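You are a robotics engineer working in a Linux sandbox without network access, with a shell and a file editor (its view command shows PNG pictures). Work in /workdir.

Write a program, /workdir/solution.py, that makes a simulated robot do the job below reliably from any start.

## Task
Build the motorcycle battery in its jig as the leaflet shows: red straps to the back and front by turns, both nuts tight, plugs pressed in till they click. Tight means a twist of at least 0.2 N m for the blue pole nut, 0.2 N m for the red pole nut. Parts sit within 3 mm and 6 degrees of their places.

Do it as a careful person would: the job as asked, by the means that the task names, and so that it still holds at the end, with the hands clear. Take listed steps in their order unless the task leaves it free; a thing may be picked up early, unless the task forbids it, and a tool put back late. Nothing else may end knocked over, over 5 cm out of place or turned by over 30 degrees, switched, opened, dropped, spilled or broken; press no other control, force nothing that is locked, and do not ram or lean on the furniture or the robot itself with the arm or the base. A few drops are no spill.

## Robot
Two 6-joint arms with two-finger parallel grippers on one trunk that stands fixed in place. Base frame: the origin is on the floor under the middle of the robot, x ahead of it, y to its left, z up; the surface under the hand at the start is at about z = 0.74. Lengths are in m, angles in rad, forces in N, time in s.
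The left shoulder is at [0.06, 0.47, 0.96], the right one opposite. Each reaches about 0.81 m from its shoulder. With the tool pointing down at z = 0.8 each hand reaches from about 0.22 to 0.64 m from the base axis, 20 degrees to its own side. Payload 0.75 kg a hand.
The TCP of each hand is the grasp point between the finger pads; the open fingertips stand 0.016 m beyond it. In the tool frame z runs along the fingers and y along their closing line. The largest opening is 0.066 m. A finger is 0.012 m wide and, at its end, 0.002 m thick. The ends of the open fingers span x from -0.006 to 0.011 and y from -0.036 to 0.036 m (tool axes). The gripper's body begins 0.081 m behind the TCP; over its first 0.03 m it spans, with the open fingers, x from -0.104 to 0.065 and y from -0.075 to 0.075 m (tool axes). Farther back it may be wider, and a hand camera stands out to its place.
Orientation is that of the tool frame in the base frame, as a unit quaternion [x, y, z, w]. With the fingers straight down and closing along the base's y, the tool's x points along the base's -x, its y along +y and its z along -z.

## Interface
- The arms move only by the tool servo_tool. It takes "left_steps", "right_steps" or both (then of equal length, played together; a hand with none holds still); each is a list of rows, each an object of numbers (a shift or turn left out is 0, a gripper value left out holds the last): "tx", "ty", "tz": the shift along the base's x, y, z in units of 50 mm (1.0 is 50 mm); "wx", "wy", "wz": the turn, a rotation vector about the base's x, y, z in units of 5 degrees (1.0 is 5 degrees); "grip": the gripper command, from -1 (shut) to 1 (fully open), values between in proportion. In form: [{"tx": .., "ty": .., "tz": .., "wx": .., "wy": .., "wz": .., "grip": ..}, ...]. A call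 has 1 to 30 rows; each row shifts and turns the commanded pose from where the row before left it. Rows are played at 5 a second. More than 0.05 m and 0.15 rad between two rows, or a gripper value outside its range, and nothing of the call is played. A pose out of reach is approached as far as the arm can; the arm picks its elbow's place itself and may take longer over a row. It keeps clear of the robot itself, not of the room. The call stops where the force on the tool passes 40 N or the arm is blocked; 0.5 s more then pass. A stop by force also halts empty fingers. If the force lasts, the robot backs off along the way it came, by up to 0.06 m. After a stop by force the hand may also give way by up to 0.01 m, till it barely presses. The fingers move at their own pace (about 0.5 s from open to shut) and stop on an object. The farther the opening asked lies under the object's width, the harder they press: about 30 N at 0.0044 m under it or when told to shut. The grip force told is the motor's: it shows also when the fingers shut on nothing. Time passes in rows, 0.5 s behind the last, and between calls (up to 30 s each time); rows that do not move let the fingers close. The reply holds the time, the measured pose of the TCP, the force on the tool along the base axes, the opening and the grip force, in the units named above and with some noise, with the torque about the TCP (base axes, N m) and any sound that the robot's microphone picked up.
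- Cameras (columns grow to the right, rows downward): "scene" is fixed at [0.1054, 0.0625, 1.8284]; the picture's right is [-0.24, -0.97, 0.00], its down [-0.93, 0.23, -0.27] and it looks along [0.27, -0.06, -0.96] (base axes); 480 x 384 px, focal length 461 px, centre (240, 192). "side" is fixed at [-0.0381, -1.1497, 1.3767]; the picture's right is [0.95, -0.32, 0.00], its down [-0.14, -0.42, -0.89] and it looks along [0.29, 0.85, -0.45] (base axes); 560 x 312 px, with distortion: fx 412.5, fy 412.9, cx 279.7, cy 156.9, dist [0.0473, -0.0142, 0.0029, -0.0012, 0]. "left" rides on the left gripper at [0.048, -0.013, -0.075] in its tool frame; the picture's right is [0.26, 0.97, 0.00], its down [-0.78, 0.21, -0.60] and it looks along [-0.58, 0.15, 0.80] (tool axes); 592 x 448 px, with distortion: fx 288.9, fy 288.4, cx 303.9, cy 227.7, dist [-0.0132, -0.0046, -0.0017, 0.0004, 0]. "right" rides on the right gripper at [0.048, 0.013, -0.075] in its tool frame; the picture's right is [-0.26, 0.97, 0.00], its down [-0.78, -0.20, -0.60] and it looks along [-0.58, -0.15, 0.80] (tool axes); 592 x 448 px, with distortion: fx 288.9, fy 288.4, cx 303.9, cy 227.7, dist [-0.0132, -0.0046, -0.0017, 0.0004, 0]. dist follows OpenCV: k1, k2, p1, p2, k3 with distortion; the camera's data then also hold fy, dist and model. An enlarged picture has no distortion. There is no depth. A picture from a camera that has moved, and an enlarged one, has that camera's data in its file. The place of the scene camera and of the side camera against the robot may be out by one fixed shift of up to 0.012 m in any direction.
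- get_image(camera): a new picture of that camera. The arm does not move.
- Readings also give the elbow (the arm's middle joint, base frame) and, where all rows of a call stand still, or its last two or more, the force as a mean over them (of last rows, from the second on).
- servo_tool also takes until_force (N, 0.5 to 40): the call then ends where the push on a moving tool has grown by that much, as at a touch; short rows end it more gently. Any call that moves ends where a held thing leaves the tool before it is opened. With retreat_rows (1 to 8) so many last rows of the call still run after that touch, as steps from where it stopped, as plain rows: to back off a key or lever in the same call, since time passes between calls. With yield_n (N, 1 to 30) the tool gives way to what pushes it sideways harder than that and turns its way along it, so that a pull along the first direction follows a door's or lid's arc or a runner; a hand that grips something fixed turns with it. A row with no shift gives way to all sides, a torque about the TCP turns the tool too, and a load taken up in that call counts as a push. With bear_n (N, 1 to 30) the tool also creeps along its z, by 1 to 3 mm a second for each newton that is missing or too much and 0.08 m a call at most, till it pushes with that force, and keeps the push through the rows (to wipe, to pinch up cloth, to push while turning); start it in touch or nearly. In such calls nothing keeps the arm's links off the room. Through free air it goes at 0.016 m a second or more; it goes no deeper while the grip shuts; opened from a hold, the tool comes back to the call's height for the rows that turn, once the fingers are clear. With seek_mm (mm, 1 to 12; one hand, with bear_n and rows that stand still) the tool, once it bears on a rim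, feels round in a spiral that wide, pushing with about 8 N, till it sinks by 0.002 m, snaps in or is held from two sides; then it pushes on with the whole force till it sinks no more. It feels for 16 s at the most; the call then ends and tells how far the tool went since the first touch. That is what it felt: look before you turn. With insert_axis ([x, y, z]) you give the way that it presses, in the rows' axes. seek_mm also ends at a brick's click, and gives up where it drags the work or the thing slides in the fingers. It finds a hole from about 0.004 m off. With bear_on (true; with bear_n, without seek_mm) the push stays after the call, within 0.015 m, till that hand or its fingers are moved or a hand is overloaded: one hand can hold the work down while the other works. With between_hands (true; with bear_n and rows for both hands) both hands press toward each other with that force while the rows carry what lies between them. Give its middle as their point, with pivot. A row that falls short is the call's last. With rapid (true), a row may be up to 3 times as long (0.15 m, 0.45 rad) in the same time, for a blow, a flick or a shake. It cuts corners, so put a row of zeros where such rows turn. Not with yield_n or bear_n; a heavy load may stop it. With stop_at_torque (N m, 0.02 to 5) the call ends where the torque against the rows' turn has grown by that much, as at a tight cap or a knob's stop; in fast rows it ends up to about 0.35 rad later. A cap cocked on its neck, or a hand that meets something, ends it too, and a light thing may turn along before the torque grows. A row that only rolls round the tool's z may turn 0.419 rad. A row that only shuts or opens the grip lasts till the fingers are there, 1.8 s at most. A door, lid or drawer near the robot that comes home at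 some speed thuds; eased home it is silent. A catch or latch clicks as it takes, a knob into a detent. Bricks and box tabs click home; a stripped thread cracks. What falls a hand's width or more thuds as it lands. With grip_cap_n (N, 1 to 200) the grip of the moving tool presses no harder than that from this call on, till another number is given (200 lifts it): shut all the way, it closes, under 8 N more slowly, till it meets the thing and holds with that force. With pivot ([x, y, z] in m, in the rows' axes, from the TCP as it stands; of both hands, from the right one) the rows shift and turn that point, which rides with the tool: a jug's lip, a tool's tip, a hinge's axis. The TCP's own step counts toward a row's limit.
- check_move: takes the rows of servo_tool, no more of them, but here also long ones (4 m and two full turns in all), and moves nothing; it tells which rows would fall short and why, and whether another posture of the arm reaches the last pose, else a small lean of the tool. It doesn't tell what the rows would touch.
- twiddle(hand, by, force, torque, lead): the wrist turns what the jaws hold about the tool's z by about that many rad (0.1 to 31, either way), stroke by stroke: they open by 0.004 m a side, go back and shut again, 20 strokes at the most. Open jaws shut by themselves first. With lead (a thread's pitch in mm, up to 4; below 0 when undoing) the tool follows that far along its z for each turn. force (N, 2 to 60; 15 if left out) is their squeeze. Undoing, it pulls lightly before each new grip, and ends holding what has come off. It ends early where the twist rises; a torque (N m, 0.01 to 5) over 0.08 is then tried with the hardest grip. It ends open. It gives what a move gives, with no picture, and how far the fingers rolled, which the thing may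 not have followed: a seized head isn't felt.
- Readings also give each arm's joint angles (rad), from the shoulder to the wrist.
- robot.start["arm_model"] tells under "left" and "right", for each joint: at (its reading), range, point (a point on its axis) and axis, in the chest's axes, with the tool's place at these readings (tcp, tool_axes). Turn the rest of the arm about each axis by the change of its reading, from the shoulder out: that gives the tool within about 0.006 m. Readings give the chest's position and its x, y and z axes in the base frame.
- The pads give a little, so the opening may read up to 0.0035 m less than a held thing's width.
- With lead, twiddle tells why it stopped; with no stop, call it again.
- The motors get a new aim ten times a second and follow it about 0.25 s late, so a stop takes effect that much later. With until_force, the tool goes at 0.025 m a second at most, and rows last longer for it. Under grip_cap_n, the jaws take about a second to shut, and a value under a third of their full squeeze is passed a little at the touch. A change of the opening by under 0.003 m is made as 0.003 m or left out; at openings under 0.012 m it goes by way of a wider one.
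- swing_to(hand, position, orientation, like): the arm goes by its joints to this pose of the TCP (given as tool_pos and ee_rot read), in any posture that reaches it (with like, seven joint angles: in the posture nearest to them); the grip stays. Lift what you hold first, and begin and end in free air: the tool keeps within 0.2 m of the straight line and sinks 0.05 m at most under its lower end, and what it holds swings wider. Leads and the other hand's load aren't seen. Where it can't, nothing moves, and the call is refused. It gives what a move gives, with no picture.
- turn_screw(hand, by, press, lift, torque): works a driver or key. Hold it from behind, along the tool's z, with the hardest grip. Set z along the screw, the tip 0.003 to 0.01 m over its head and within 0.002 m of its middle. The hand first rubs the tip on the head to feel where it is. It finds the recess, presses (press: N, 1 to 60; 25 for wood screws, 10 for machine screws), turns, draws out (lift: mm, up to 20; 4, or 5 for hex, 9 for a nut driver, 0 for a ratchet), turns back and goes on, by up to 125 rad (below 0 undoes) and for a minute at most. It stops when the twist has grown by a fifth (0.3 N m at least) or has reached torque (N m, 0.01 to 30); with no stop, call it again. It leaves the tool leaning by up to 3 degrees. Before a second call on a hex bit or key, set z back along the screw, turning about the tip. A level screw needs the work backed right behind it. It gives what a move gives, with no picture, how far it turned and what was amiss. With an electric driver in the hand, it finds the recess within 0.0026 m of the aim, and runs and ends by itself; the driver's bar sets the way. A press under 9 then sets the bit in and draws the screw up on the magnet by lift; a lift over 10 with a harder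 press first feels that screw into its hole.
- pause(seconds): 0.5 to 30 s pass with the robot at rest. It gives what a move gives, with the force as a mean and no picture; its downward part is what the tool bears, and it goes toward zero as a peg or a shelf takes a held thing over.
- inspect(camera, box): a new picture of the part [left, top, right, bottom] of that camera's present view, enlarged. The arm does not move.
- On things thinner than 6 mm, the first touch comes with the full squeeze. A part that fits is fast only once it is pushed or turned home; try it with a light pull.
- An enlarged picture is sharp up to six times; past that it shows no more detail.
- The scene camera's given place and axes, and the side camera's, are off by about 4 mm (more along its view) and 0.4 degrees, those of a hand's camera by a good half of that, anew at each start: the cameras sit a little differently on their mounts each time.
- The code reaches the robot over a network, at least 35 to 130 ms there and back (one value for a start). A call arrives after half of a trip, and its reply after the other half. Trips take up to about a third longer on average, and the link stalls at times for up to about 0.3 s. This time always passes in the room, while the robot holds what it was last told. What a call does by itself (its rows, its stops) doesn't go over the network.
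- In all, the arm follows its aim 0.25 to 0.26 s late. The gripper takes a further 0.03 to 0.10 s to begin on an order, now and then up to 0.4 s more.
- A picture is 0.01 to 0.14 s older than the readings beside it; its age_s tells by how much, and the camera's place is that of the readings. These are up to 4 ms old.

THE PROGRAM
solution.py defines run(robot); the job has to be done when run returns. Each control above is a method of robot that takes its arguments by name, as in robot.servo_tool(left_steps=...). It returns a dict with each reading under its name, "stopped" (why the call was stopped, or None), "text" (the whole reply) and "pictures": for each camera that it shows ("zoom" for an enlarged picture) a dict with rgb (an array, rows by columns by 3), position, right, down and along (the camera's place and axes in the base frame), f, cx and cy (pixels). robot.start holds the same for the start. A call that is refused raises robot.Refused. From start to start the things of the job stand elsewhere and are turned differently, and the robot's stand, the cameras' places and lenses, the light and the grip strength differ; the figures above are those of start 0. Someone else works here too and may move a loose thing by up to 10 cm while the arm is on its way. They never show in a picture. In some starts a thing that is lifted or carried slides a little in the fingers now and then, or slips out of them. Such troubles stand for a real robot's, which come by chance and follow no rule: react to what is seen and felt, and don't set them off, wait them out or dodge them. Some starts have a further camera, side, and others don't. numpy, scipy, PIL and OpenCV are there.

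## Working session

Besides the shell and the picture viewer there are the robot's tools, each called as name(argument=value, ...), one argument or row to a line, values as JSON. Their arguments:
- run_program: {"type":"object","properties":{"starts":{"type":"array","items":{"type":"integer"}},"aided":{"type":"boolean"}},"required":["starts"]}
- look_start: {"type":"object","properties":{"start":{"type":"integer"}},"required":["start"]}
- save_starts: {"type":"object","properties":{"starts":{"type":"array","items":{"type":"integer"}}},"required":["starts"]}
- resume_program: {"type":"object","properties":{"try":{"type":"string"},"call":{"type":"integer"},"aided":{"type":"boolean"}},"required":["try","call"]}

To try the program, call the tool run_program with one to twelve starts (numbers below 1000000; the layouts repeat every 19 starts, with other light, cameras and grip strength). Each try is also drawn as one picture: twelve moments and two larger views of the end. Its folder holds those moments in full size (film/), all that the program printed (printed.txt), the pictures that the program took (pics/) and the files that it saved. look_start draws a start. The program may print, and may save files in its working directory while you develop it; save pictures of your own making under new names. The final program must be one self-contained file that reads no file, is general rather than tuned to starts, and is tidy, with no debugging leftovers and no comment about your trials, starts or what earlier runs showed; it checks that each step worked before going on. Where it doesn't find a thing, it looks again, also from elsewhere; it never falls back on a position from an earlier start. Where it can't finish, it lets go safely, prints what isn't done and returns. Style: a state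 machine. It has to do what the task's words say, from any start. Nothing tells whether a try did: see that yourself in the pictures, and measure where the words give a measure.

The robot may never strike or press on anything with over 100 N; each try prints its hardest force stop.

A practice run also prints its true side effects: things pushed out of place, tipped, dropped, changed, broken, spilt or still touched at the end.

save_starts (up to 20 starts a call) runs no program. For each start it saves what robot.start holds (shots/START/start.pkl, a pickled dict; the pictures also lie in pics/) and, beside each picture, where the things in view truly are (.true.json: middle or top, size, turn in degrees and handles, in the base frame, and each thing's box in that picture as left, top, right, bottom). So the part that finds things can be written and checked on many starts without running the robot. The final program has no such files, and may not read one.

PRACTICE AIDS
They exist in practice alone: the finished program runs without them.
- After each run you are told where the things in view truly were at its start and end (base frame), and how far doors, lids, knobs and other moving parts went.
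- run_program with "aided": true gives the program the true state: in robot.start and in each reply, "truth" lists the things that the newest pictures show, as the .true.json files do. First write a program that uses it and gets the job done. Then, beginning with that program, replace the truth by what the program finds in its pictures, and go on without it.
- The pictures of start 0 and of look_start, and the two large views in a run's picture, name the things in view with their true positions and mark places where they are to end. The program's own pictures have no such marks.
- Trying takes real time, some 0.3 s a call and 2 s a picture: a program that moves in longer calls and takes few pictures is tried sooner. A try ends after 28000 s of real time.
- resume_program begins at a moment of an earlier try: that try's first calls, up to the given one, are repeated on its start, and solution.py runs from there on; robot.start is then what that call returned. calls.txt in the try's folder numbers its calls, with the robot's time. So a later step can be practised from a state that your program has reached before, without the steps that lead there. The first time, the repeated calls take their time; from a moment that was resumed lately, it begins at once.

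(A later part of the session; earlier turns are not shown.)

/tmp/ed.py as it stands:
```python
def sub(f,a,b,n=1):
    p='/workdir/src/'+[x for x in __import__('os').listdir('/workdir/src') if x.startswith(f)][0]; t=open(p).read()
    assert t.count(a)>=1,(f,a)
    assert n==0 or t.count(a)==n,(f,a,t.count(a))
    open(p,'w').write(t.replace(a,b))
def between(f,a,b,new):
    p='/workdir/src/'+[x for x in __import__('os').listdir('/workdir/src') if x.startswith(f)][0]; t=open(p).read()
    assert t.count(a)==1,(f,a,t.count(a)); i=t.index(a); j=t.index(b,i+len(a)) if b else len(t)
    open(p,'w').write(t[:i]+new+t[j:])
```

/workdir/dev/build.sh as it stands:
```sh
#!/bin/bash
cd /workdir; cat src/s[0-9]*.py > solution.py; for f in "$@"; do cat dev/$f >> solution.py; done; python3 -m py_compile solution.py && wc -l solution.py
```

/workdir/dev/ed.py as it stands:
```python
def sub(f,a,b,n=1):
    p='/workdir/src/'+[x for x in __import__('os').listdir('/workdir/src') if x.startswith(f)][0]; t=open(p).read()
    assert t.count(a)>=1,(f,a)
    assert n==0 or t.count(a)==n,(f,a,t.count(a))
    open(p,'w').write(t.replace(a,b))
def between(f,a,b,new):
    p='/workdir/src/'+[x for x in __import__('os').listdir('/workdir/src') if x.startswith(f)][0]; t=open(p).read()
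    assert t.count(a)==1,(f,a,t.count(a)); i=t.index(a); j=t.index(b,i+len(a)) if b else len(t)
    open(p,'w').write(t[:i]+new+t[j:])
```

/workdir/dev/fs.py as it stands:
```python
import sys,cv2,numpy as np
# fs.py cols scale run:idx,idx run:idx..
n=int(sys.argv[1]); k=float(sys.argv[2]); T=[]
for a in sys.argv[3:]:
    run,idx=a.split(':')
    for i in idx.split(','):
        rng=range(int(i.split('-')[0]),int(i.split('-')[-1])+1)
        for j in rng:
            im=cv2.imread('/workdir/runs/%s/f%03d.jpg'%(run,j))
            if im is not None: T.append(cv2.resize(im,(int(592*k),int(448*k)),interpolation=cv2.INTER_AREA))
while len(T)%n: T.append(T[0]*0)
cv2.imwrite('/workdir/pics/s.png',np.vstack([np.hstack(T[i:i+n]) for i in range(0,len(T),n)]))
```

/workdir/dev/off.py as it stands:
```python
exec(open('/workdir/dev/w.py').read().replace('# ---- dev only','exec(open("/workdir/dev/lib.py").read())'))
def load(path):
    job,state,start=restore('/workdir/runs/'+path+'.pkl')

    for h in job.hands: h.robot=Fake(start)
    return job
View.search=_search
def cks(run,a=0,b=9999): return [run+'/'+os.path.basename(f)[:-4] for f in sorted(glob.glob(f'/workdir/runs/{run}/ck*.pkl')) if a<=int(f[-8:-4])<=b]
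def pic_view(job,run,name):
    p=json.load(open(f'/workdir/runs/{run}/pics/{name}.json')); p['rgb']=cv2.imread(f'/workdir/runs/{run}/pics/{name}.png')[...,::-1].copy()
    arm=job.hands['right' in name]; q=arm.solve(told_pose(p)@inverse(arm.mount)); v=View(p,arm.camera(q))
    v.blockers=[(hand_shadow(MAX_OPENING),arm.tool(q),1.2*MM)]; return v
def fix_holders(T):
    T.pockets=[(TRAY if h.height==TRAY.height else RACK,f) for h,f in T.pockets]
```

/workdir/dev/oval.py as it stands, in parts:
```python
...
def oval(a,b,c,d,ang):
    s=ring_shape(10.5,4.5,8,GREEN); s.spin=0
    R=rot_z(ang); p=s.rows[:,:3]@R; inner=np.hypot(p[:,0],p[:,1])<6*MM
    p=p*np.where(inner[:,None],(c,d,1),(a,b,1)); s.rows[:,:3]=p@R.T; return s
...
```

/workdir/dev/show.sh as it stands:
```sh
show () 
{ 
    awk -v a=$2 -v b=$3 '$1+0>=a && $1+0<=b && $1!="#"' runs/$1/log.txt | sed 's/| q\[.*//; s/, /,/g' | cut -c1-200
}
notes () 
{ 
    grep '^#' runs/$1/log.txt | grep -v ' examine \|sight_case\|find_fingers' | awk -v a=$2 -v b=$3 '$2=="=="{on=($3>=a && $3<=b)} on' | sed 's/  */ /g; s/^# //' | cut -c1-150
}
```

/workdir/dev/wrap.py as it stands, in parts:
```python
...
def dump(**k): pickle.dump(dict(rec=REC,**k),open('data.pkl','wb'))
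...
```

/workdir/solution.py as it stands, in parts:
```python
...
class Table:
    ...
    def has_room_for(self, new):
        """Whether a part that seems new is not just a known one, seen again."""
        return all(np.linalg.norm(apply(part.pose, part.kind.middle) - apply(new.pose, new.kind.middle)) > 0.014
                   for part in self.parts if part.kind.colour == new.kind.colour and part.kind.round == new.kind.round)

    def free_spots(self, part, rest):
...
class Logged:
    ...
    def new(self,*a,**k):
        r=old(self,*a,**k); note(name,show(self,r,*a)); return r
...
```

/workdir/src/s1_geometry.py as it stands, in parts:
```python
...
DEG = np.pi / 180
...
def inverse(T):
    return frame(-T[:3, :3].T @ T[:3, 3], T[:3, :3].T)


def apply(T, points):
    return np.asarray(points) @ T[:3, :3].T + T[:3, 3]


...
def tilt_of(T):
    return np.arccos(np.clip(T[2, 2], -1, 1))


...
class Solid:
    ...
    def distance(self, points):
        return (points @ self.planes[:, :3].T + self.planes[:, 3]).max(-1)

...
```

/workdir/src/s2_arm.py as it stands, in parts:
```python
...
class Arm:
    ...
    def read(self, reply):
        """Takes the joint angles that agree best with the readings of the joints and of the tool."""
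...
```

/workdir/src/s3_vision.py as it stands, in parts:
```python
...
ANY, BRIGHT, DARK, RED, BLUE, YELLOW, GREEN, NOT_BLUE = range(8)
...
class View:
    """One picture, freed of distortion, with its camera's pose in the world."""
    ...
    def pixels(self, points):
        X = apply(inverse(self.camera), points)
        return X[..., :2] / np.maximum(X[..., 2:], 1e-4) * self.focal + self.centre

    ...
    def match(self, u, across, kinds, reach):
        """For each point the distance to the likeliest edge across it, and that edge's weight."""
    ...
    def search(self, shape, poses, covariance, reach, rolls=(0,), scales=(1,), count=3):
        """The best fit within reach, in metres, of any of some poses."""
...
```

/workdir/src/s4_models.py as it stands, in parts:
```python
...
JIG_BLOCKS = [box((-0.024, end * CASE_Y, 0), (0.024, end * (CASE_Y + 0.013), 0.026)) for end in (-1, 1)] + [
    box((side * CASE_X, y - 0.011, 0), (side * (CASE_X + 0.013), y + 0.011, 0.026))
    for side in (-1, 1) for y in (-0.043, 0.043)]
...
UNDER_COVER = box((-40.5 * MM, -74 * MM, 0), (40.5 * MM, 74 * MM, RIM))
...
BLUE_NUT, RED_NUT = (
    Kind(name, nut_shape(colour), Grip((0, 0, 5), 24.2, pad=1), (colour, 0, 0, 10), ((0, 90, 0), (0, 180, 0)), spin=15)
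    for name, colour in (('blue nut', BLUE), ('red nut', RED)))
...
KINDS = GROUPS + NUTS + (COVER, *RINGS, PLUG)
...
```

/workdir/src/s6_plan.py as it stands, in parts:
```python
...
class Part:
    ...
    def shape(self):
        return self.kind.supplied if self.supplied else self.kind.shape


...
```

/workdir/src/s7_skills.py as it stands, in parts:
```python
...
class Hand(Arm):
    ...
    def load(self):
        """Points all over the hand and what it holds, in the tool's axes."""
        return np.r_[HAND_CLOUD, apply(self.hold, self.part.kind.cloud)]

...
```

```bash
cd /workdir; cat > dev/share.py <<'E'
exec(open('/workdir/dev/oval.py').read().split("def oval")[0])
def tint(view,colour):
    r, g, b = np.moveaxis(view.image, -1, 0)
    t = {RED: r - np.maximum(g, b) - np.maximum(g - b, 0), GREEN: g - np.maximum(r, b),
                BLUE: b - np.maximum(r, g), YELLOW: np.minimum(r, g) - b - np.abs(r - g) / 2}[colour]
    return t/(r + g + b + 0.2)
out=[]
for d in sorted(glob.glob('/workdir/runs/0[34]*')):
    if not os.path.exists(d+'/data.pkl'): continue
    notes={l.split()[1]:l for l in open(d+'/log.txt') if l.startswith('# ') and ' examine ' in l}
    for r in pickle.load(open(d+'/data.pkl','rb'))['rec']:
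        m=re.match(r'(\d+) examine (blue nut|red nut) ([\d.]+) (-?\d+)',r['tag'])
        if not m or float(m[3])<0.55: continue
        kind=BLUE_NUT if 'blue' in m[2] else RED_NUT
        o=re.search(r'off \[(.*)\]',notes.get(m[1],'')); off=np.linalg.norm([float(x) for x in o[1].split()]) if o else -1
        r['opening']=r['opening'] or 0.066
        v=View.__new__(View); v.focal,v.centre,v.camera=r['focal'],r['centre'],r['camera']; v.image=cv2.imdecode(r['jpg'],1).astype(np.float32)/255; v.size=np.array(v.image.shape[1::-1])
        t=tint(v,kind.colour); mask=np.zeros(t.shape,np.uint8)
        cv2.fillConvexPoly(mask,cv2.convexHull(np.int32(v.pixels(apply(r['pose'],kind.cloud)))),1)
        x=t[mask>0]; hi=np.percentile(x,80)
        out.append((d[-11:],m[1],m[2],float(m[3]),int(m[4]),round(off),round(tilt_of(r['pose'])/DEG),round(float(hi),2),round(float(np.mean(x>0.4*hi)),2)))
pickle.dump(out,open('/workdir/pics/share.pkl','wb'))
good=[o for o in out if 0<=o[5]<15]; bad=[o for o in out if not 0<=o[5]<15]
print(len(good),len(bad)); print(np.percentile([o[-1] for o in good],[0,5,25,50]),np.percentile([o[-2] for o in good],[0,5,25,50]))
for o in sorted(good,key=lambda o:o[-1])[:8]: print('G',o)
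for o in sorted(bad,key=lambda o:-o[3])[:60]: print('B',o)
E
python3 dev/share.py
```

```text
58 243
[0.86   0.8785 0.93   0.95  ] [0.13 0.16 0.18 0.21]
G ('040_start86', '008', 'red nut', 0.89, 61, 9, 0, 0.25, 0.86)
G ('040_start86', '009', 'red nut', 0.92, 64, 9, 1, 0.25, 0.86)
G ('038_start83', '004', 'red nut', 0.9, 62, 4, 0, 0.28, 0.87)
G ('038_start83', '005', 'red nut', 0.96, 68, 4, 2, 0.28, 0.88)
G ('040_start76', '034', 'red nut', 0.83, 54, 3, 0, 0.26, 0.88)
G ('040_start76', '035', 'red nut', 0.94, 67, 3, 2, 0.26, 0.88)
G ('040_start76', '018', 'blue nut', 0.91, 55, 3, 0, 0.17, 0.89)
G ('040_start76', '019', 'blue nut', 0.99, 60, 4, 2, 0.17, 0.89)
B ('038_start81', '029', 'blue nut', 0.95, 63, 16, 1, 0.18, 0.94)
B ('038_start84', '027', 'red nut', 0.94, 66, 15, 1, 0.26, 0.89)
B ('038_start81', '025', 'red nut', 0.92, 64, 16, 0, 0.35, 0.94)
B ('038_start81', '024', 'red nut', 0.89, 61, 16, 0, 0.35, 0.94)
B ('038_start84', '026', 'red nut', 0.89, 61, 15, 0, 0.26, 0.89)
B ('040_start87', '233', 'blue nut', 0.87, 13, 761, 90, 0.2, 0.8)
B ('040_start87', '234', 'blue nut', 0.87, 14, 761, 88, 0.2, 0.83)
B ('038_start81', '028', 'blue nut', 0.86, 54, 16, 0, 0.18, 0.95)
B ('040_start87', '326', 'blue nut', 0.86, 11, 761, 90, 0.18, 0.79)
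B ('040_start87', '370', 'blue nut', 0.84, 11, 742, 86, 0.19, 0.55)
B ('040_start87', '393', 'blue nut', 0.82, 20, 795, 93, 0.2, 0.65)
B ('040_start87', '165', 'blue nut', 0.79, 16, 742, 112, 0.19, 0.85)
B ('040_start87', '231', 'blue nut', 0.79, 16, 763, 111, 0.2, 0.75)
B ('040_start87', '232', 'blue nut', 0.79, 16, 763, 109, 0.2, 0.76)
B ('040_start87', '136', 'blue nut', 0.78, 11, 772, 108, 0.15, 0.52)
B ('040_start87', '144', 'blue nut', 0.78, 9, 770, 95, 0.16, 0.64)
B ('040_start87', '164', 'blue nut', 0.78, 16, 741, 112, 0.19, 0.85)
B ('040_start87', '322', 'blue nut', 0.78, 10, 769, 64, 0.15, 0.49)
B ('040_start87', '324', 'blue nut', 0.77, 7, 771, 93, 0.15, 0.43)
B ('040_start87', '185', 'blue nut', 0.75, 8, 766, 2, 0.13, 0.22)
B ('040_start87', '487', 'blue nut', 0.74, 37, 1053, 93, 0.14, 0.41)
B ('040_start87', '171', 'blue nut', 0.73, 21, 741, 76, 0.2, 0.98)
B ('038_start81', '022', 'blue nut', 0.71, 8, 358, 0, 0.12, 0.23)
B ('040_start87', '243', 'blue nut', 0.71, 10, 743, 111, 0.19, 0.59)
B ('040_start87', '327', 'blue nut', 0.71, 17, 761, 90, 0.18, 0.87)
B ('040_start87', '328', 'blue nut', 0.71, 8, 763, 110, 0.18, 0.62)
B ('040_start87', '394', 'blue nut', 0.71, 16, 798, 95, 0.2, 0.63)
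B ('040_start87', '321', 'blue nut', 0.7, 8, 768, 66, 0.15, 0.51)
B ('040_start87', '392', 'blue nut', 0.7, 15, 795, 90, 0.2, 0.67)
B ('040_start87', '402', 'blue nut', 0.7, 24, 734, 89, 0.19, 0.83)
B ('040_start87', '404', 'blue nut', 0.7, 9, 732, 63, 0.19, 0.39)
B ('038_start81', '023', 'blue nut', 0.69, 8, 358, 1, 0.11, 0.23)
B ('040_start87', '336', 'blue nut', 0.69, 56, 979, 115, 0.21, 0.97)
B ('040_start87', '486', 'blue nut', 0.69, 24, 1053, 94, 0.14, 0.41)
B ('040_start87', '229', 'blue nut', 0.68, 22, 785, 112, 0.2, 0.72)
B ('040_start87', '329', 'blue nut', 0.68, 9, 763, 108, 0.18, 0.66)
B ('040_start87', '396', 'blue nut', 0.68, 8, 767, 67, 0.2, 0.43)
B ('040_start87', '430', 'blue nut', 0.68, 49, 1011, 124, 0.04, 0.22)
B ('040_start87', '130', 'blue nut', 0.67, 8, 740, 157, 0.15, 0.22)
B ('040_start87', '184', 'blue nut', 0.67, 7, 766, 0, 0.14, 0.23)
B ('040_start87', '334', 'blue nut', 0.67, 52, 979, 63, 0.21, 0.98)
B ('040_start87', '340', 'blue nut', 0.67, 44, 978, 117, 0.21, 0.97)
B ('040_start87', '401', 'blue nut', 0.67, 20, 732, 90, 0.19, 0.83)
B ('040_start87', '428', 'blue nut', 0.67, 44, 1009, 126, 0.03, 0.21)
B ('040_start87', '466', 'blue nut', 0.67, 46, 1151, 116, 0.23, 0.97)
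B ('040_start87', '476', 'blue nut', 0.67, 53, 1079, 115, 0.15, 0.95)
B ('040_start87', '128', 'blue nut', 0.66, 27, 875, 95, 0.02, 0.58)
B ('040_start87', '135', 'blue nut', 0.66, 8, 772, 111, 0.15, 0.51)
B ('040_start87', '230', 'blue nut', 0.66, 23, 784, 105, 0.2, 0.79)
B ('040_start87', '338', 'blue nut', 0.66, 52, 979, 63, 0.21, 0.98)
B ('040_start87', '364', 'blue nut', 0.66, 10, 742, 108, 0.2, 0.79)
B ('040_start87', '369', 'blue nut', 0.66, 7, 742, 90, 0.19, 0.58)
B ('040_start87', '429', 'blue nut', 0.66, 43, 1010, 126, 0.03, 0.21)
B ('040_start87', '460', 'blue nut', 0.66, 52, 1145, 63, 0.23, 0.97)
B ('040_start87', '468', 'blue nut', 0.66, 53, 1123, 115, 0.19, 0.98)
B ('040_start87', '478', 'blue nut', 0.66, 51, 1079, 63, 0.16, 0.95)
B ('040_start87', '489', 'blue nut', 0.66, 30, 1049, 93, 0.14, 0.42)
B ('040_start87', '339', 'blue nut', 0.65, 42, 977, 117, 0.21, 0.97)
B ('040_start87', '465', 'blue nut', 0.65, 41, 1151, 117, 0.23, 0.97)
B ('040_start87', '480', 'blue nut', 0.65, 51, 1078, 63, 0.16, 0.9)
```

```bash
cd /workdir; python3 dev/fs.py 4 0.5 040_start87:128,136,165,171,229,233,336,393,402,430,466,487; source dev/show.sh; grep -n 'SETBACK\|^# ==\|^# move\|missing' runs/040_start87/log.txt | awk -F: '$1>0' | sed -n '/FIT blue nut/,$p' | cut -c1-170 | head -70
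```

```text
527:# == 401 FIT blue nut on the minus post 489s cpu 55 222MB
530:# == 402 LOST blue nut on the minus post 491s cpu 55 222MB
533:# SETBACK the part slipped from the fingers
535:# == 405 SURVEY blue nut on the minus post 493s cpu 55 222MB
559:# missing {}
560:# == 442 CHOOSE blue nut on the minus post 612s cpu 117 224MB
561:# move left lean 0 cost 21.5 False tilt 94   [0.5065 0.0143 0.875 ] [ 0.4935 -0.0082  0.875 ]
562:# == 442 PUSH blue nut on the minus post 659s cpu 164 224MB
576:# SETBACK the part had to be pushed from where it lay
577:# == 454 SURVEY blue nut on the minus post 681s cpu 164 224MB
627:# missing {}
628:# == 501 CHOOSE blue nut on the minus post 853s cpu 256 224MB
629:# SETBACK no way to move the part
630:# == 501 SURVEY blue nut on the minus post 929s cpu 330 224MB
731:# missing {}
732:# == 604 CHOOSE blue nut on the minus post 1319s cpu 543 239MB
733:# move left lean 25 cost 1.2 True tilt 54   [0.481  0.642  0.7476] [0.4397 0.096  0.8819]
734:# == 604 PICK blue nut on the minus post 1321s cpu 544 239MB
740:# SETBACK the part is not where it was
741:# == 608 SURVEY blue nut on the minus post 1327s cpu 544 239MB
845:# missing {}
846:# == 669 CHOOSE blue nut on the minus post 1546s cpu 667 239MB
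847:# move left lean 110 cost 7.9 False tilt 114   [0.3398 0.6573 0.7566] [0.548  0.2685 0.7521]
848:# == 669 PICK blue nut on the minus post 1559s cpu 681 239MB
854:# SETBACK the part is not where it was
855:# == 673 SURVEY blue nut on the minus post 1571s cpu 681 239MB
918:# missing {}
919:# == 710 CHOOSE blue nut on the minus post 1705s cpu 758 256MB
920:# move left lean -55 cost 11.7 True tilt 93   [0.4888 0.1146 0.7784] [0.4397 0.096  0.8819]
921:# == 710 PICK blue nut on the minus post 1716s cpu 769 256MB
927:# SETBACK the part is not where it was
928:# == 714 SURVEY blue nut on the minus post 1726s cpu 769 256MB
939:# missing {}
940:# == 729 CHOOSE blue nut on the minus post 1769s cpu 789 276MB
941:# SETBACK no way to move the part
942:# == 729 SURVEY blue nut on the minus post 1835s cpu 855 276MB
979:# missing {}
980:# == 757 CHOOSE blue nut on the minus post 1940s cpu 904 276MB
981:# move left lean 105 cost 7.8 False tilt 123   [0.4739 0.6602 0.762 ] [0.548  0.2685 0.7521]
982:# == 757 PICK blue nut on the minus post 1958s cpu 922 276MB
988:# SETBACK the part is not where it was
989:# == 761 SURVEY blue nut on the minus post 1972s cpu 923 276MB
1046:# missing {}
1047:# == 807 CHOOSE blue nut on the minus post 2133s cpu 1009 277MB
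1048:# move left lean 95 cost 8.7 False tilt 114   [0.6781 0.6561 0.7566] [0.548  0.2685 0.7521]
1049:# == 807 PICK blue nut on the minus post 2147s cpu 1023 277MB
1055:# SETBACK the part is not where it was
1056:# == 811 SURVEY blue nut on the minus post 2158s cpu 1023 277MB
1062:# missing {}
1063:# == 817 CHOOSE blue nut on the minus post 2180s cpu 1037 314MB
1064:# == 817 FINISH blue nut on the minus post 2180s cpu 1037 314MB
```

View /workdir/pics/s.png

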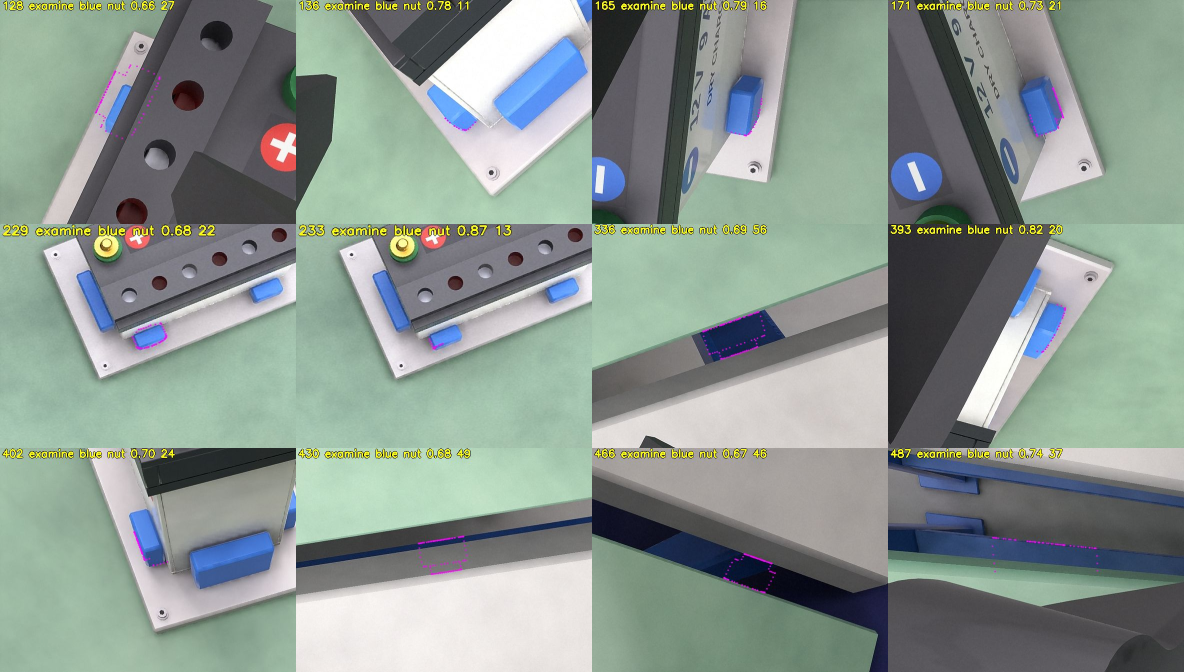

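```bash
cd /workdir; grep -n "class Solid" -A42 src/s1_geometry.py; cat > dev/share.py <<'E'
exec(open('/workdir/dev/oval.py').read().split("def oval")[0])
out=[]
for d in sorted(glob.glob('/workdir/runs/0[34]*')):
    if not os.path.exists(d+'/data.pkl') or not cks(os.path.basename(d),100): continue
    try: case=load(cks(os.path.basename(d),100)[0]).table.case
    except Exception as e: print(d,e); continue
    notes={l.split()[1]:l for l in open(d+'/log.txt') if l.startswith('# ') and ' examine ' in l}
    for r in pickle.load(open(d+'/data.pkl','rb'))['rec']:
        m=re.match(r'(\d+) examine (blue nut|red nut|seal|bush|plug) ([\d.]+) (-?\d+)',r['tag'])
        if not m or float(m[3])<0.55 or int(m[4])<12: continue
        kind=[k for k in KINDS if k.name==m[2]][0]
        o=re.search(r'off \[(.*)\]',notes.get(m[1],'')); off=np.linalg.norm([float(x) for x in o[1].split()]) if o else -1
        mid=apply(inverse(case)@r['pose'],kind.middle)[None]
        dist=min(s.distance(mid)[0] for s in JIG_BLOCKS+[UNDER_COVER])
        if dist<0.02: out.append((d[-11:],m[1],m[2],float(m[3]),int(m[4]),round(off),round(tilt_of(r['pose'])/DEG),round(dist*1000,1),np.round(mid[0]*1000).tolist()))
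for o in sorted(out,key=lambda o:o[7]): print(o)
E
python3 dev/share.py 2>&1 | cut -c1-130 | awk 'NR%2' | head -70
```

```text
128:class Solid:
129-    """The convex hull of some points."""
130-
131-    def __init__(self, points):
132-        self.points = np.array(points, float).reshape(-1, 3)
133-        hull = ConvexHull(self.points)
134-        planes, self.triangles = hull.equations, self.points[hull.simplices]
135-        self.planes = planes[np.unique(np.round(planes, 5), axis=0, return_index=True)[1]]
136-
137-    def distance(self, points):
138-        return (points @ self.planes[:, :3].T + self.planes[:, 3]).max(-1)
139-
140-    def cloud(self, spacing=4 * MM):
141-        """Points all over its surface."""
142-        points = []
143-        for a, b, c in self.triangles:
144-            n = int(np.linalg.norm([a - b, b - c, c - a], axis=1).max() / spacing) + 1
145-            i, j = np.triu_indices(n + 1)
146-            points.append(a + np.outer(i / n, b - a) + np.outer(1 - j / n, c - a))
147-        points = np.concatenate(points)
148-        return points[np.unique(np.round(points / spacing), axis=0, return_index=True)[1]]
149-
150-    def hides(self, points, eye, margin=0.0):
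151-        a = points @ self.planes[:, :3].T + self.planes[:, 3] - margin
152-        b = self.planes[:, :3] @ eye + self.planes[:, 3] - margin
153-        with np.errstate(divide='ignore', invalid='ignore'):
154-            t = a / (a - b)
155-        enter = np.where(a > 0, np.where(b > 0, 2, t), 0).max(1)
156-        leave = np.where((b > 0) & (a <= 0), t, 1).min(1)
157-        return enter < leave
158-
159-
160-def box(low, high):
161-    return Solid(list(itertools.product(*zip(low, high))))
162-
163-
164-def polygon(x, y, z, radius, corners=24):
165-    a = np.arange(corners) * 2 * np.pi / corners
166-    return np.c_[x + radius * np.cos(a), y + radius * np.sin(a), np.full(corners, z)]
167-
168-
169-def oblong(x, y, z):
170-    return np.array([(x[0], y[0], z), (x[1], y[0], z), (x[1], y[1], z), (x[0], y[1], z)])
('040_start87', '234', 'blue nut', 0.87, 14, 761, 88, np.float64(-4.3), [41.0, -50.0, 12.0])
('040_start87', '212', 'blue nut', 0.55, 19, 772, 77, np.float64(-3.6), [46.0, 50.0, 14.0])
('040_start87', '232', 'blue nut', 0.79, 16, 763, 109, np.float64(-3.5), [40.0, -50.0, 14.0])
('040_start87', '327', 'blue nut', 0.71, 17, 761, 90, np.float64(-3.0), [42.0, -51.0, 12.0])
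('040_start87', '402', 'blue nut', 0.7, 24, 734, 89, np.float64(-2.2), [-44.0, -52.0, 14.0])
('040_start87', '227', 'blue nut', 0.59, 15, 784, 135, np.float64(-1.5), [39.0, -51.0, 37.0])
('040_start87', '223', 'blue nut', 0.58, 13, 792, 135, np.float64(-1.3), [39.0, 49.0, 40.0])
('040_start87', '164', 'blue nut', 0.78, 16, 741, 112, np.float64(-1.1), [-39.0, 57.0, 12.0])
('040_start87', '392', 'blue nut', 0.7, 15, 795, 90, np.float64(0.6), [38.0, 75.0, 38.0])
('040_start87', '211', 'blue nut', 0.57, 24, 776, 104, np.float64(0.8), [51.0, 51.0, 16.0])
('040_start87', '229', 'blue nut', 0.68, 22, 785, 112, np.float64(1.4), [42.0, -51.0, 37.0])
('040_start87', '447', 'blue nut', 0.56, 37, 796, 90, np.float64(1.9), [42.0, 76.0, 38.0])
('040_start87', '157', 'blue nut', 0.61, 43, 803, 89, np.float64(2.0), [42.0, 73.0, 46.0])
('040_start87', '393', 'blue nut', 0.82, 20, 795, 93, np.float64(2.0), [37.0, 76.0, 38.0])
('040_start87', '226', 'blue nut', 0.58, 26, 783, 91, np.float64(2.2), [43.0, -51.0, 35.0])
('040_start87', '230', 'blue nut', 0.66, 23, 784, 105, np.float64(2.5), [43.0, -51.0, 36.0])
('040_start87', '394', 'blue nut', 0.71, 16, 798, 95, np.float64(5.4), [37.0, 79.0, 41.0])
('040_start87', '177', 'blue nut', 0.55, 28, 752, 75, np.float64(8.0), [-48.0, -50.0, 35.0])
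('040_start87', '169', 'blue nut', 0.55, 35, 763, 75, np.float64(8.8), [-49.0, 44.0, 40.0])
('040_start87', '162', 'blue nut', 0.57, 40, 790, 49, np.float64(13.3), [14.0, 97.0, 38.0])
('040_start87', '161', 'blue nut', 0.56, 38, 791, 129, np.float64(14.3), [14.0, 98.0, 39.0])
('040_start87', '158', 'blue nut', 0.59, 42, 792, 129, np.float64(14.6), [13.0, 98.0, 40.0])
```

```bash
cd /workdir; cp -r src src_old9; python3 - <<'E'
exec(open('dev/ed.py').read())
sub('s6','''        """Whether a part that seems new is not just a known one, seen again."""
        return all(np.linalg.norm(apply(part.pose, part.kind.middle) - apply(new.pose, new.kind.middle)) > 0.014
                   for part in self.parts if part.kind.colour == new.kind.colour and part.kind.round == new.kind.round)
''','''        """Whether a part that seems new is not just a known one, seen again, or a block of the jig."""
        middle = apply(new.pose, new.kind.middle)
        return all(block.distance(apply(inverse(self.case), middle)) > 0 for block in JIG_BLOCKS) and all(
            np.linalg.norm(apply(part.pose, part.kind.middle) - middle) > 0.014
            for part in self.parts if part.kind.colour == new.kind.colour and part.kind.round == new.kind.round)
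''')
E
dev/build.sh; python3 dev/unused.py; python3 -c "import solution; print('ok')"; wc solution.py; head -40 solution.py; grep -n "open(\|pickle\|truth" solution.py
```

```text
2310 solution.py
unused method Job find_fixtures
unused method Job survey
unused method Job choose
unused method Job push
unused method Job pick
unused method Job set_down
unused method Job check
unused method Job tighten
unused method Job lost
unused method Job blocked
unused method Job finish
unused global run
ok
  2310  14335 112785 solution.py
"""Builds the motorcycle battery in its jig, as the leaflet shows.

The job is a state machine (State, Job and run, at the end of this file). It finds the case, calibrates
both arms and their cameras on it, and surveys the table. Then, for each step of the leaflet, it chooses
a part and a hand, picks the part, fits it by sight and touch, and checks that it sits. A part that has
slipped or been moved is looked for again, and stood upright or handed over by way of the table.

Things are found by matching the edges of their shapes to the pictures. A pose is a 4 x 4 matrix in the
base frame; lengths are in m and angles in rad unless a place says otherwise.
"""

import enum
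import functools
import itertools
from collections import Counter, namedtuple

import cv2
import numpy as np
from numpy.lib.stride_tricks import sliding_window_view
from scipy.linalg import block_diag
from scipy.ndimage import distance_transform_edt, gaussian_filter1d, maximum_filter1d
from scipy.spatial import ConvexHull
from scipy.spatial.transform import Rotation

MM = 0.001
DEG = np.pi / 180
UP = np.array([0.0, 0.0, 1.0])
TABLE = 0.74


# ---------------------------------------------------------------- geometry

def rot_y(a):
    return np.array([[np.cos(a), 0, np.sin(a)], [0, 1, 0], [-np.sin(a), 0, np.cos(a)]])


def rot_z(a):
    return np.array([[np.cos(a), -np.sin(a), 0], [np.sin(a), np.cos(a), 0], [0, 0, 1]])
```

run_program(
  starts=[90,93,94,95,96,97,98,99],
  aided=false,
)

```text
start 90: the program ran to its end; ended at 1887 s after 999 calls; force stops 0; side effects: none; picture: runs/041_start90/film.png
truly, at the start (base frame, m): minus end group middle [0.49, 0.402, 0.816], turned -90.0 degrees; small plate group middle [0.49, 0.51, 0.8], turned -90.0 degrees; small plate group middle [0.49, 0.33, 0.8], turned -90.0 degrees; small plate group middle [0.49, 0.438, 0.8], turned -90.0 degrees; small plate group middle [0.49, 0.366, 0.8], turned -90.0 degrees; plus end group middle [0.49, 0.474, 0.816], turned 90.0 degrees; small battery cover middle [0.604, -0.181, 0.758], turned 179.0 degrees; post seal middle [0.405, 0.036, 0.744], turned 22.0 degrees; terminal bush middle [0.609, -0.325, 0.744], turned 76.0 degrees; post seal middle [0.468, -0.318, 0.744], turned -81.0 degrees; terminal bush middle [0.403, 0.216, 0.744], turned -83.0 degrees; blue pole nut middle [0.343, -0.045, 0.747], turned -100.0 degrees; red pole nut middle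 [0.444, -0.031, 0.747], turned -111.0 degrees; filler plug middle [0.394, -0.213, 0.759], turned -90.0 degrees; filler plug middle [0.43, -0.213, 0.759], turned -90.0 degrees; filler plug middle [0.466, -0.213, 0.759], turned -90.0 degrees
truly, at the end (base frame, m): minus end group middle [0.511, 0.197, 0.823], turned -91.0 degrees; small plate group middle [0.51, 0.129, 0.806], turned 90.0 degrees; small plate group middle [0.51, 0.152, 0.806], turned -90.0 degrees; small plate group middle [0.51, 0.175, 0.806], turned 90.0 degrees; small plate group middle [0.511, 0.106, 0.806], turned -90.0 degrees; plus end group middle [0.51, 0.083, 0.823], turned 90.0 degrees; small battery cover middle [0.511, 0.14, 0.86], turned -90.0 degrees; post seal middle [0.491, 0.198, 0.87], turned -71.0 degrees; terminal bush middle [0.491, 0.083, 0.878], turned 15.0 degrees; post seal middle [0.491, 0.083, 0.87], turned -117.0 degrees; terminal bush middle [0.491, 0.198, 0.878], turned 61.0 degrees; blue pole nut middle [0.492, 0.198, 0.89], turned 159.0 degrees; red pole nut middle [0.491, 0.083, 0.89], turned -168.0 degrees; filler plug middle [0.532, 0.128, 0.879], turned -136.0 degrees; filler plug middle [0.532, 0.105, 0.879], turned -88.0 degrees; filler plug middle [0.531, 0.082, 0.879], turned -137.0 degrees
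red nut on the plus post: the part is not where it was
plug in cell 1: the part had to be pushed from where it lay
The battery is built.

start 93: the program ran to its end; ended at 1707 s after 879 calls; force stops 0; side effects: none; picture: runs/041_start93/film.png
truly, at the start (base frame, m): minus end group middle [0.44, 0.402, 0.816], turned -90.0 degrees; small plate group middle [0.44, 0.51, 0.8], turned -90.0 degrees; small plate group middle [0.44, 0.33, 0.8], turned -90.0 degrees; small plate group middle [0.44, 0.438, 0.8], turned -90.0 degrees; small plate group middle [0.44, 0.366, 0.8], turned -90.0 degrees; plus end group middle [0.44, 0.474, 0.816], turned 90.0 degrees; small battery cover middle [0.533, -0.164, 0.758], turned 75.0 degrees; post seal middle [0.365, -0.118, 0.744], turned -14.0 degrees; terminal bush middle [0.446, -0.055, 0.744], turned 172.0 degrees; post seal middle [0.298, -0.151, 0.744], turned 116.0 degrees; terminal bush middle [0.576, 0.071, 0.744], turned 1.0 degrees; blue pole nut middle [0.38, -0.065, 0.747], turned -97.0 degrees; red pole nut middle [0.428, -0.153, 0.747], turned -87.0 degrees; filler plug middle [0.344, -0.213, 0.759], turned -90.0 degrees; filler plug middle [0.38, -0.213, 0.759], turned -90.0 degrees; filler plug middle [0.416, -0.213, 0.759], turned -90.0 degrees
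truly, at the end (base frame, m): minus end group middle [0.461, 0.198, 0.823], turned -91.0 degrees; small plate group middle [0.462, 0.128, 0.806], turned 90.0 degrees; small plate group middle [0.461, 0.152, 0.806], turned -90.0 degrees; small plate group middle [0.46, 0.175, 0.806], turned 90.0 degrees; small plate group middle [0.461, 0.105, 0.806], turned -90.0 degrees; plus end group middle [0.461, 0.083, 0.823], turned 90.0 degrees; small battery cover middle [0.461, 0.14, 0.86], turned -90.0 degrees; post seal middle [0.442, 0.198, 0.87], turned -136.0 degrees; terminal bush middle [0.442, 0.198, 0.878], turned 168.0 degrees; post seal middle [0.442, 0.082, 0.87], turned -135.0 degrees; terminal bush middle [0.442, 0.082, 0.878], turned 109.0 degrees; blue pole nut middle [0.442, 0.198, 0.89], turned -61.0 degrees; red pole nut middle [0.442, 0.083, 0.89], turned -170.0 degrees; filler plug middle [0.482, 0.106, 0.879], turned -150.0 degrees; filler plug middle [0.482, 0.083, 0.879], turned -107.0 degrees; filler plug middle [0.482, 0.152, 0.879], turned -75.0 degrees
bush on the minus post: the part is not where it was
The battery is built.

start 94: the program ran to its end; ended at 1625 s after 864 calls; force stops 0; side effects: none; picture: runs/041_start94/film.png
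truly, at the start (base frame, m): minus end group middle [0.44, 0.352, 0.816], turned -90.0 degrees; small plate group middle [0.44, 0.46, 0.8], turned -90.0 degrees; small plate group middle [0.44, 0.28, 0.8], turned -90.0 degrees; small plate group middle [0.44, 0.388, 0.8], turned -90.0 degrees; small plate group middle [0.44, 0.316, 0.8], turned -90.0 degrees; plus end group middle [0.44, 0.424, 0.816], turned 90.0 degrees; small battery cover middle [0.545, -0.109, 0.758], turned 138.0 degrees; post seal middle [0.385, -0.168, 0.744], turned 113.0 degrees; terminal bush middle [0.564, -0.252, 0.744], turned -101.0 degrees; post seal middle [0.61, 0.078, 0.744], turned 27.0 degrees; terminal bush middle [0.301, -0.318, 0.744], turned 109.0 degrees; blue pole nut middle [0.321, -0.08, 0.747], turned -76.0 degrees; red pole nut middle [0.32, -0.184, 0.747], turned -82.0 degrees; filler plug middle [0.344, -0.263, 0.759], turned -90.0 degrees; filler plug middle [0.38, -0.263, 0.759], turned -90.0 degrees; filler plug middle [0.416, -0.263, 0.759], turned -90.0 degrees
truly, at the end (base frame, m): minus end group middle [0.461, 0.147, 0.823], turned -91.0 degrees; small plate group middle [0.461, 0.078, 0.806], turned 90.0 degrees; small plate group middle [0.461, 0.1, 0.806], turned -90.0 degrees; small plate group middle [0.461, 0.124, 0.806], turned 90.0 degrees; small plate group middle [0.46, 0.056, 0.806], turned -90.0 degrees; plus end group middle [0.461, 0.031, 0.823], turned 90.0 degrees; small battery cover middle [0.461, 0.09, 0.86], turned -90.0 degrees; post seal middle [0.443, 0.032, 0.87], turned -134.0 degrees; terminal bush middle [0.441, 0.147, 0.878], turned -99.0 degrees; post seal middle [0.441, 0.147, 0.87], turned 83.0 degrees; terminal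 bush middle [0.443, 0.032, 0.878], turned -147.0 degrees; blue pole nut middle [0.442, 0.147, 0.89], turned 148.0 degrees; red pole nut middle [0.442, 0.031, 0.89], turned -166.0 degrees; filler plug middle [0.482, 0.078, 0.879], turned 46.0 degrees; filler plug middle [0.481, 0.055, 0.879], turned 15.0 degrees; filler plug middle [0.481, 0.032, 0.879], turned -91.0 degrees
The battery is built.

start 95: the program ran to its end; ended at 1440 s after 778 calls; force stops 0; side effects: none; picture: runs/041_start95/film.png
truly, at the start (base frame, m): minus end group middle [0.39, 0.302, 0.816], turned -90.0 degrees; small plate group middle [0.39, 0.41, 0.8], turned -90.0 degrees; small plate group middle [0.39, 0.23, 0.8], turned -90.0 degrees; small plate group middle [0.39, 0.338, 0.8], turned -90.0 degrees; small plate group middle [0.39, 0.266, 0.8], turned -90.0 degrees; plus end group middle [0.39, 0.374, 0.816], turned 90.0 degrees; small battery cover middle [0.424, -0.155, 0.758], turned -174.0 degrees; post seal middle [0.257, 0.112, 0.744], turned -129.0 degrees; terminal bush middle [0.246, -0.205, 0.744], turned 84.0 degrees; post seal middle [0.337, -0.44, 0.744], turned 69.0 degrees; terminal bush middle [0.519, 0.029, 0.744], turned -179.0 degrees; blue pole nut middle [0.377, -0.248, 0.747], turned 30.0 degrees; red pole nut middle [0.305, -0.234, 0.747], turned -73.0 degrees; filler plug middle [0.294, -0.313, 0.759], turned -90.0 degrees; filler plug middle [0.33, -0.313, 0.759], turned -90.0 degrees; filler plug middle [0.366, -0.313, 0.759], turned -90.0 degrees
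truly, at the end (base frame, m): minus end group middle [0.41, 0.099, 0.823], turned -90.0 degrees; small plate group middle [0.41, 0.03, 0.806], turned 90.0 degrees; small plate group middle [0.41, 0.052, 0.806], turned -90.0 degrees; small plate group middle [0.411, 0.075, 0.806], turned 90.0 degrees; small plate group middle [0.411, 0.006, 0.806], turned -89.0 degrees; plus end group middle [0.411, -0.017, 0.823], turned 89.0 degrees; small battery cover middle [0.411, 0.041, 0.86], turned -90.0 degrees; post seal middle [0.391, 0.098, 0.87], turned 5.0 degrees; terminal bush middle [0.392, 0.099, 0.878], turned -13.0 degrees; post seal middle [0.391, -0.017, 0.87], turned -41.0 degrees; terminal bush middle [0.391, -0.017, 0.878], turned -166.0 degrees; blue pole nut middle [0.391, 0.099, 0.89], turned -79.0 degrees; red pole nut middle [0.392, -0.017, 0.89], turned -51.0 degrees; filler plug middle [0.432, 0.029, 0.879], turned -120.0 degrees; filler plug middle [0.432, 0.006, 0.879], turned 30.0 degrees; filler plug middle [0.432, -0.017, 0.879], turned 30.0 degrees
plate group in cell 2: the part slipped from the fingers
plug in cell 3: the part slipped from the fingers
The battery is built.

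start 96: the program ran to its end; ended at 1431 s after 773 calls; force stops 0; side effects: none; picture: runs/041_start96/film.png
truly, at the start (base frame, m): minus end group middle [0.39, 0.402, 0.816], turned -90.0 degrees; small plate group middle [0.39, 0.51, 0.8], turned -90.0 degrees; small plate group middle [0.39, 0.33, 0.8], turned -90.0 degrees; small plate group middle [0.39, 0.438, 0.8], turned -90.0 degrees; small plate group middle [0.39, 0.366, 0.8], turned -90.0 degrees; plus end group middle [0.39, 0.474, 0.816], turned 90.0 degrees; small battery cover middle [0.44, -0.093, 0.758], turned 110.0 degrees; post seal middle [0.463, -0.219, 0.744], turned -83.0 degrees; terminal bush middle [0.35, -0.344, 0.744], turned 19.0 degrees; post seal middle [0.238, -0.145, 0.744], turned -172.0 degrees; terminal bush middle [0.31, 0.114, 0.744], turned -156.0 degrees; blue pole nut middle [0.338, -0.092, 0.747], turned -84.0 degrees; red pole nut middle [0.24, -0.031, 0.747], turned -63.0 degrees; filler plug middle [0.294, -0.213, 0.759], turned -90.0 degrees; filler plug middle [0.33, -0.213, 0.759], turned -90.0 degrees; filler plug middle [0.366, -0.213, 0.759], turned -90.0 degrees
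truly, at the end (base frame, m): minus end group middle [0.41, 0.198, 0.823], turned -90.0 degrees; small plate group middle [0.41, 0.151, 0.806], turned -90.0 degrees; small plate group middle [0.41, 0.176, 0.806], turned 90.0 degrees; small plate group middle [0.41, 0.106, 0.806], turned -90.0 degrees; plus end group middle [0.411, 0.083, 0.823], turned 90.0 degrees; small battery cover middle [0.411, 0.141, 0.86], turned -90.0 degrees; post seal middle [0.392, 0.083, 0.87], turned 49.0 degrees; terminal bush middle [0.392, 0.083, 0.878], turned -44.0 degrees; post seal middle [0.391, 0.198, 0.87], turned 129.0 degrees; terminal bush middle [0.391, 0.198, 0.878], turned -23.0 degrees; blue pole nut middle [0.391, 0.199, 0.89], turned 129.0 degrees; red pole nut middle [0.393, 0.084, 0.89], turned -101.0 degrees; filler plug middle [0.432, 0.129, 0.879], turned -134.0 degrees; filler plug middle [0.432, 0.106, 0.879], turned 60.0 degrees; filler plug middle [0.432, 0.083, 0.879], turned 120.0 degrees; filler plug middle [0.432, 0.198, 0.879], turned -89.0 degrees
blue nut on the minus post: the part is not where it was
The battery is built.

start 97: the program ran to its end; ended at 1431 s after 798 calls; force stops 0; side effects: none; picture: runs/041_start97/film.png
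truly, at the start (base frame, m): minus end group middle [0.39, 0.352, 0.816], turned -90.0 degrees; small plate group middle [0.39, 0.46, 0.8], turned -90.0 degrees; small plate group middle [0.39, 0.28, 0.8], turned -90.0 degrees; small plate group middle [0.39, 0.388, 0.8], turned -90.0 degrees; small plate group middle [0.39, 0.316, 0.8], turned -90.0 degrees; plus end group middle [0.39, 0.424, 0.816], turned 90.0 degrees; small battery cover middle [0.497, -0.121, 0.758], turned 79.0 degrees; post seal middle [0.261, 0.068, 0.744], turned -98.0 degrees; terminal bush middle [0.281, 0.151, 0.744], turned 107.0 degrees; post seal middle [0.546, 0.062, 0.744], turned 155.0 degrees; terminal bush middle [0.282, -0.011, 0.744], turned 77.0 degrees; blue pole nut middle [0.372, -0.127, 0.747], turned -94.0 degrees; red pole nut middle [0.255, -0.061, 0.747], turned -69.0 degrees; filler plug middle [0.294, -0.263, 0.759], turned -90.0 degrees; filler plug middle [0.33, -0.263, 0.759], turned -90.0 degrees; filler plug middle [0.366, -0.263, 0.759], turned -90.0 degrees
truly, at the end (base frame, m): minus end group middle [0.41, 0.148, 0.823], turned -90.0 degrees; small plate group middle [0.41, 0.079, 0.806], turned 90.0 degrees; small plate group middle [0.411, 0.102, 0.806], turned -89.0 degrees; small plate group middle [0.411, 0.124, 0.806], turned 90.0 degrees; small plate group middle [0.41, 0.056, 0.806], turned -90.0 degrees; plus end group middle [0.41, 0.033, 0.823], turned 89.0 degrees; small battery cover middle [0.411, 0.091, 0.86], turned -90.0 degrees; post seal middle [0.391, 0.148, 0.87], turned -26.0 degrees; terminal bush middle [0.391, 0.148, 0.878], turned -30.0 degrees; post seal middle [0.391, 0.033, 0.87], turned 155.0 degrees; terminal bush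 middle [0.391, 0.033, 0.878], turned 62.0 degrees; blue pole nut middle [0.391, 0.148, 0.89], turned 135.0 degrees; red pole nut middle [0.391, 0.034, 0.89], turned -50.0 degrees; filler plug middle [0.432, 0.08, 0.879], turned -135.0 degrees; filler plug middle [0.432, 0.057, 0.879], turned -105.0 degrees; filler plug middle [0.432, 0.034, 0.879], turned 30.0 degrees
bush on the minus post: the part is not where it was
The battery is built.

start 98: the program ran to its end; ended at 1809 s after 944 calls; force stops 0; side effects: none; picture: runs/041_start98/film.png
truly, at the start (base frame, m): minus end group middle [0.44, 0.302, 0.816], turned -90.0 degrees; small plate group middle [0.44, 0.41, 0.8], turned -90.0 degrees; small plate group middle [0.44, 0.23, 0.8], turned -90.0 degrees; small plate group middle [0.44, 0.338, 0.8], turned -90.0 degrees; small plate group middle [0.44, 0.266, 0.8], turned -90.0 degrees; plus end group middle [0.44, 0.374, 0.816], turned 90.0 degrees; small battery cover middle [0.331, -0.038, 0.758], turned 67.0 degrees; post seal middle [0.47, -0.105, 0.744], turned 80.0 degrees; terminal bush middle [0.369, -0.448, 0.744], turned -120.0 degrees; post seal middle [0.565, 0.091, 0.744], turned 84.0 degrees; terminal bush middle [0.517, -0.203, 0.744], turned -9.0 degrees; blue pole nut middle [0.427, -0.217, 0.747], turned -124.0 degrees; red pole nut middle [0.507, -0.244, 0.747], turned -98.0 degrees; filler plug middle [0.344, -0.313, 0.759], turned -90.0 degrees; filler plug middle [0.38, -0.313, 0.759], turned -90.0 degrees; filler plug middle [0.416, -0.313, 0.759], turned -90.0 degrees
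truly, at the end (base frame, m): minus end group middle [0.461, 0.097, 0.823], turned -91.0 degrees; small plate group middle [0.461, 0.075, 0.806], turned 90.0 degrees; small plate group middle [0.46, 0.052, 0.806], turned -90.0 degrees; small plate group middle [0.461, 0.029, 0.806], turned 90.0 degrees; small plate group middle [0.46, 0.006, 0.806], turned -90.0 degrees; plus end group middle [0.461, -0.018, 0.823], turned 89.0 degrees; small battery cover middle [0.461, 0.04, 0.86], turned -90.0 degrees; post seal middle [0.442, -0.018, 0.87], turned 51.0 degrees; terminal bush middle [0.442, -0.018, 0.878], turned 174.0 degrees; post seal middle [0.442, 0.098, 0.87], turned 164.0 degrees; terminal bush middle [0.442, 0.098, 0.878], turned -62.0 degrees; blue pole nut middle [0.442, 0.098, 0.89], turned 104.0 degrees; red pole nut middle [0.442, -0.017, 0.89], turned 115.0 degrees; filler plug middle [0.482, 0.028, 0.879], turned -118.0 degrees; filler plug middle [0.482, 0.005, 0.879], turned 31.0 degrees; filler plug middle [0.482, -0.018, 0.879], turned -15.0 degrees
minus end group in cell 1: the part slipped from the fingers
plate group in cell 2: the part slipped from the fingers
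plug in cell 3: the part slipped from the fingers
The battery is built.

start 99: the program ran to its end; ended at 1506 s after 828 calls; force stops 0; side effects: none; picture: runs/041_start99/film.png
truly, at the start (base frame, m): minus end group middle [0.44, 0.452, 0.816], turned -90.0 degrees; small plate group middle [0.44, 0.56, 0.8], turned -90.0 degrees; small plate group middle [0.44, 0.38, 0.8], turned -90.0 degrees; small plate group middle [0.44, 0.488, 0.8], turned -90.0 degrees; small plate group middle [0.44, 0.416, 0.8], turned -90.0 degrees; plus end group middle [0.44, 0.524, 0.816], turned 90.0 degrees; small battery cover middle [0.533, -0.018, 0.758], turned -38.0 degrees; post seal middle [0.564, 0.119, 0.744], turned 154.0 degrees; terminal bush middle [0.421, 0.001, 0.744], turned -146.0 degrees; post seal middle [0.342, 0.134, 0.744], turned -109.0 degrees; terminal bush middle [0.569, 0.173, 0.744], turned -99.0 degrees; blue pole nut middle [0.306, -0.043, 0.747], turned -84.0 degrees; red pole nut middle [0.353, 0.004, 0.747], turned -122.0 degrees; filler plug middle [0.344, -0.163, 0.759], turned -90.0 degrees; filler plug middle [0.38, -0.163, 0.759], turned -90.0 degrees; filler plug middle [0.416, -0.163, 0.759], turned -90.0 degrees
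truly, at the end (base frame, m): minus end group middle [0.46, 0.247, 0.823], turned -90.0 degrees; small plate group middle [0.46, 0.178, 0.806], turned 90.0 degrees; small plate group middle [0.46, 0.201, 0.806], turned -90.0 degrees; small plate group middle [0.459, 0.225, 0.806], turned 90.0 degrees; small plate group middle [0.459, 0.155, 0.806], turned -90.0 degrees; plus end group middle [0.459, 0.132, 0.823], turned 89.0 degrees; small battery cover middle [0.459, 0.19, 0.86], turned -90.0 degrees; post seal middle [0.44, 0.133, 0.87], turned -96.0 degrees; terminal bush middle [0.441, 0.247, 0.878], turned -70.0 degrees; post seal middle [0.44, 0.247, 0.87], turned 158.0 degrees; terminal bush middle [0.44, 0.133, 0.878], turned -150.0 degrees; blue pole nut middle [0.441, 0.247, 0.89], turned 149.0 degrees; red pole nut middle [0.44, 0.133, 0.89], turned -154.0 degrees; filler plug middle [0.48, 0.132, 0.879], turned -131.0 degrees; filler plug middle [0.48, 0.155, 0.879], turned -139.0 degrees; filler plug middle [0.48, 0.178, 0.879], turned -149.0 degrees
plate group in cell 3: the part slipped from the fingers
cover: the part slipped from the fingers
The battery is built.
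```

```bash
cd /workdir; ls runs/041_start96 runs/041_start96/film; python3 -c "
from PIL import Image
print(Image.open('runs/041_start96/film.png').size)"; tail -5 runs/041_start96/calls.txt | cut -c1-300; ls runs/041_start96/pics | tail -4
```

```text
runs/041_start96:
calls.txt
film
film.png
pics
printed.txt
solution.py

runs/041_start96/film:
00_0s.png
01_45s.png
02_87s.png
03_153s.png
04_218s.png
05_343s.png
06_475s.png
07_686s.png
08_804s.png
09_997s.png
10_1165s.png
11_1431s.png
(1280, 1000)
769 1425.6 s servo_tool
770 1425.6 s inspect
771 1427.0 s servo_tool
772 1427.8 s servo_tool
773 1431.3 s servo_tool
823_zoom.json
823_zoom.png
830_zoom.json
830_zoom.png
```

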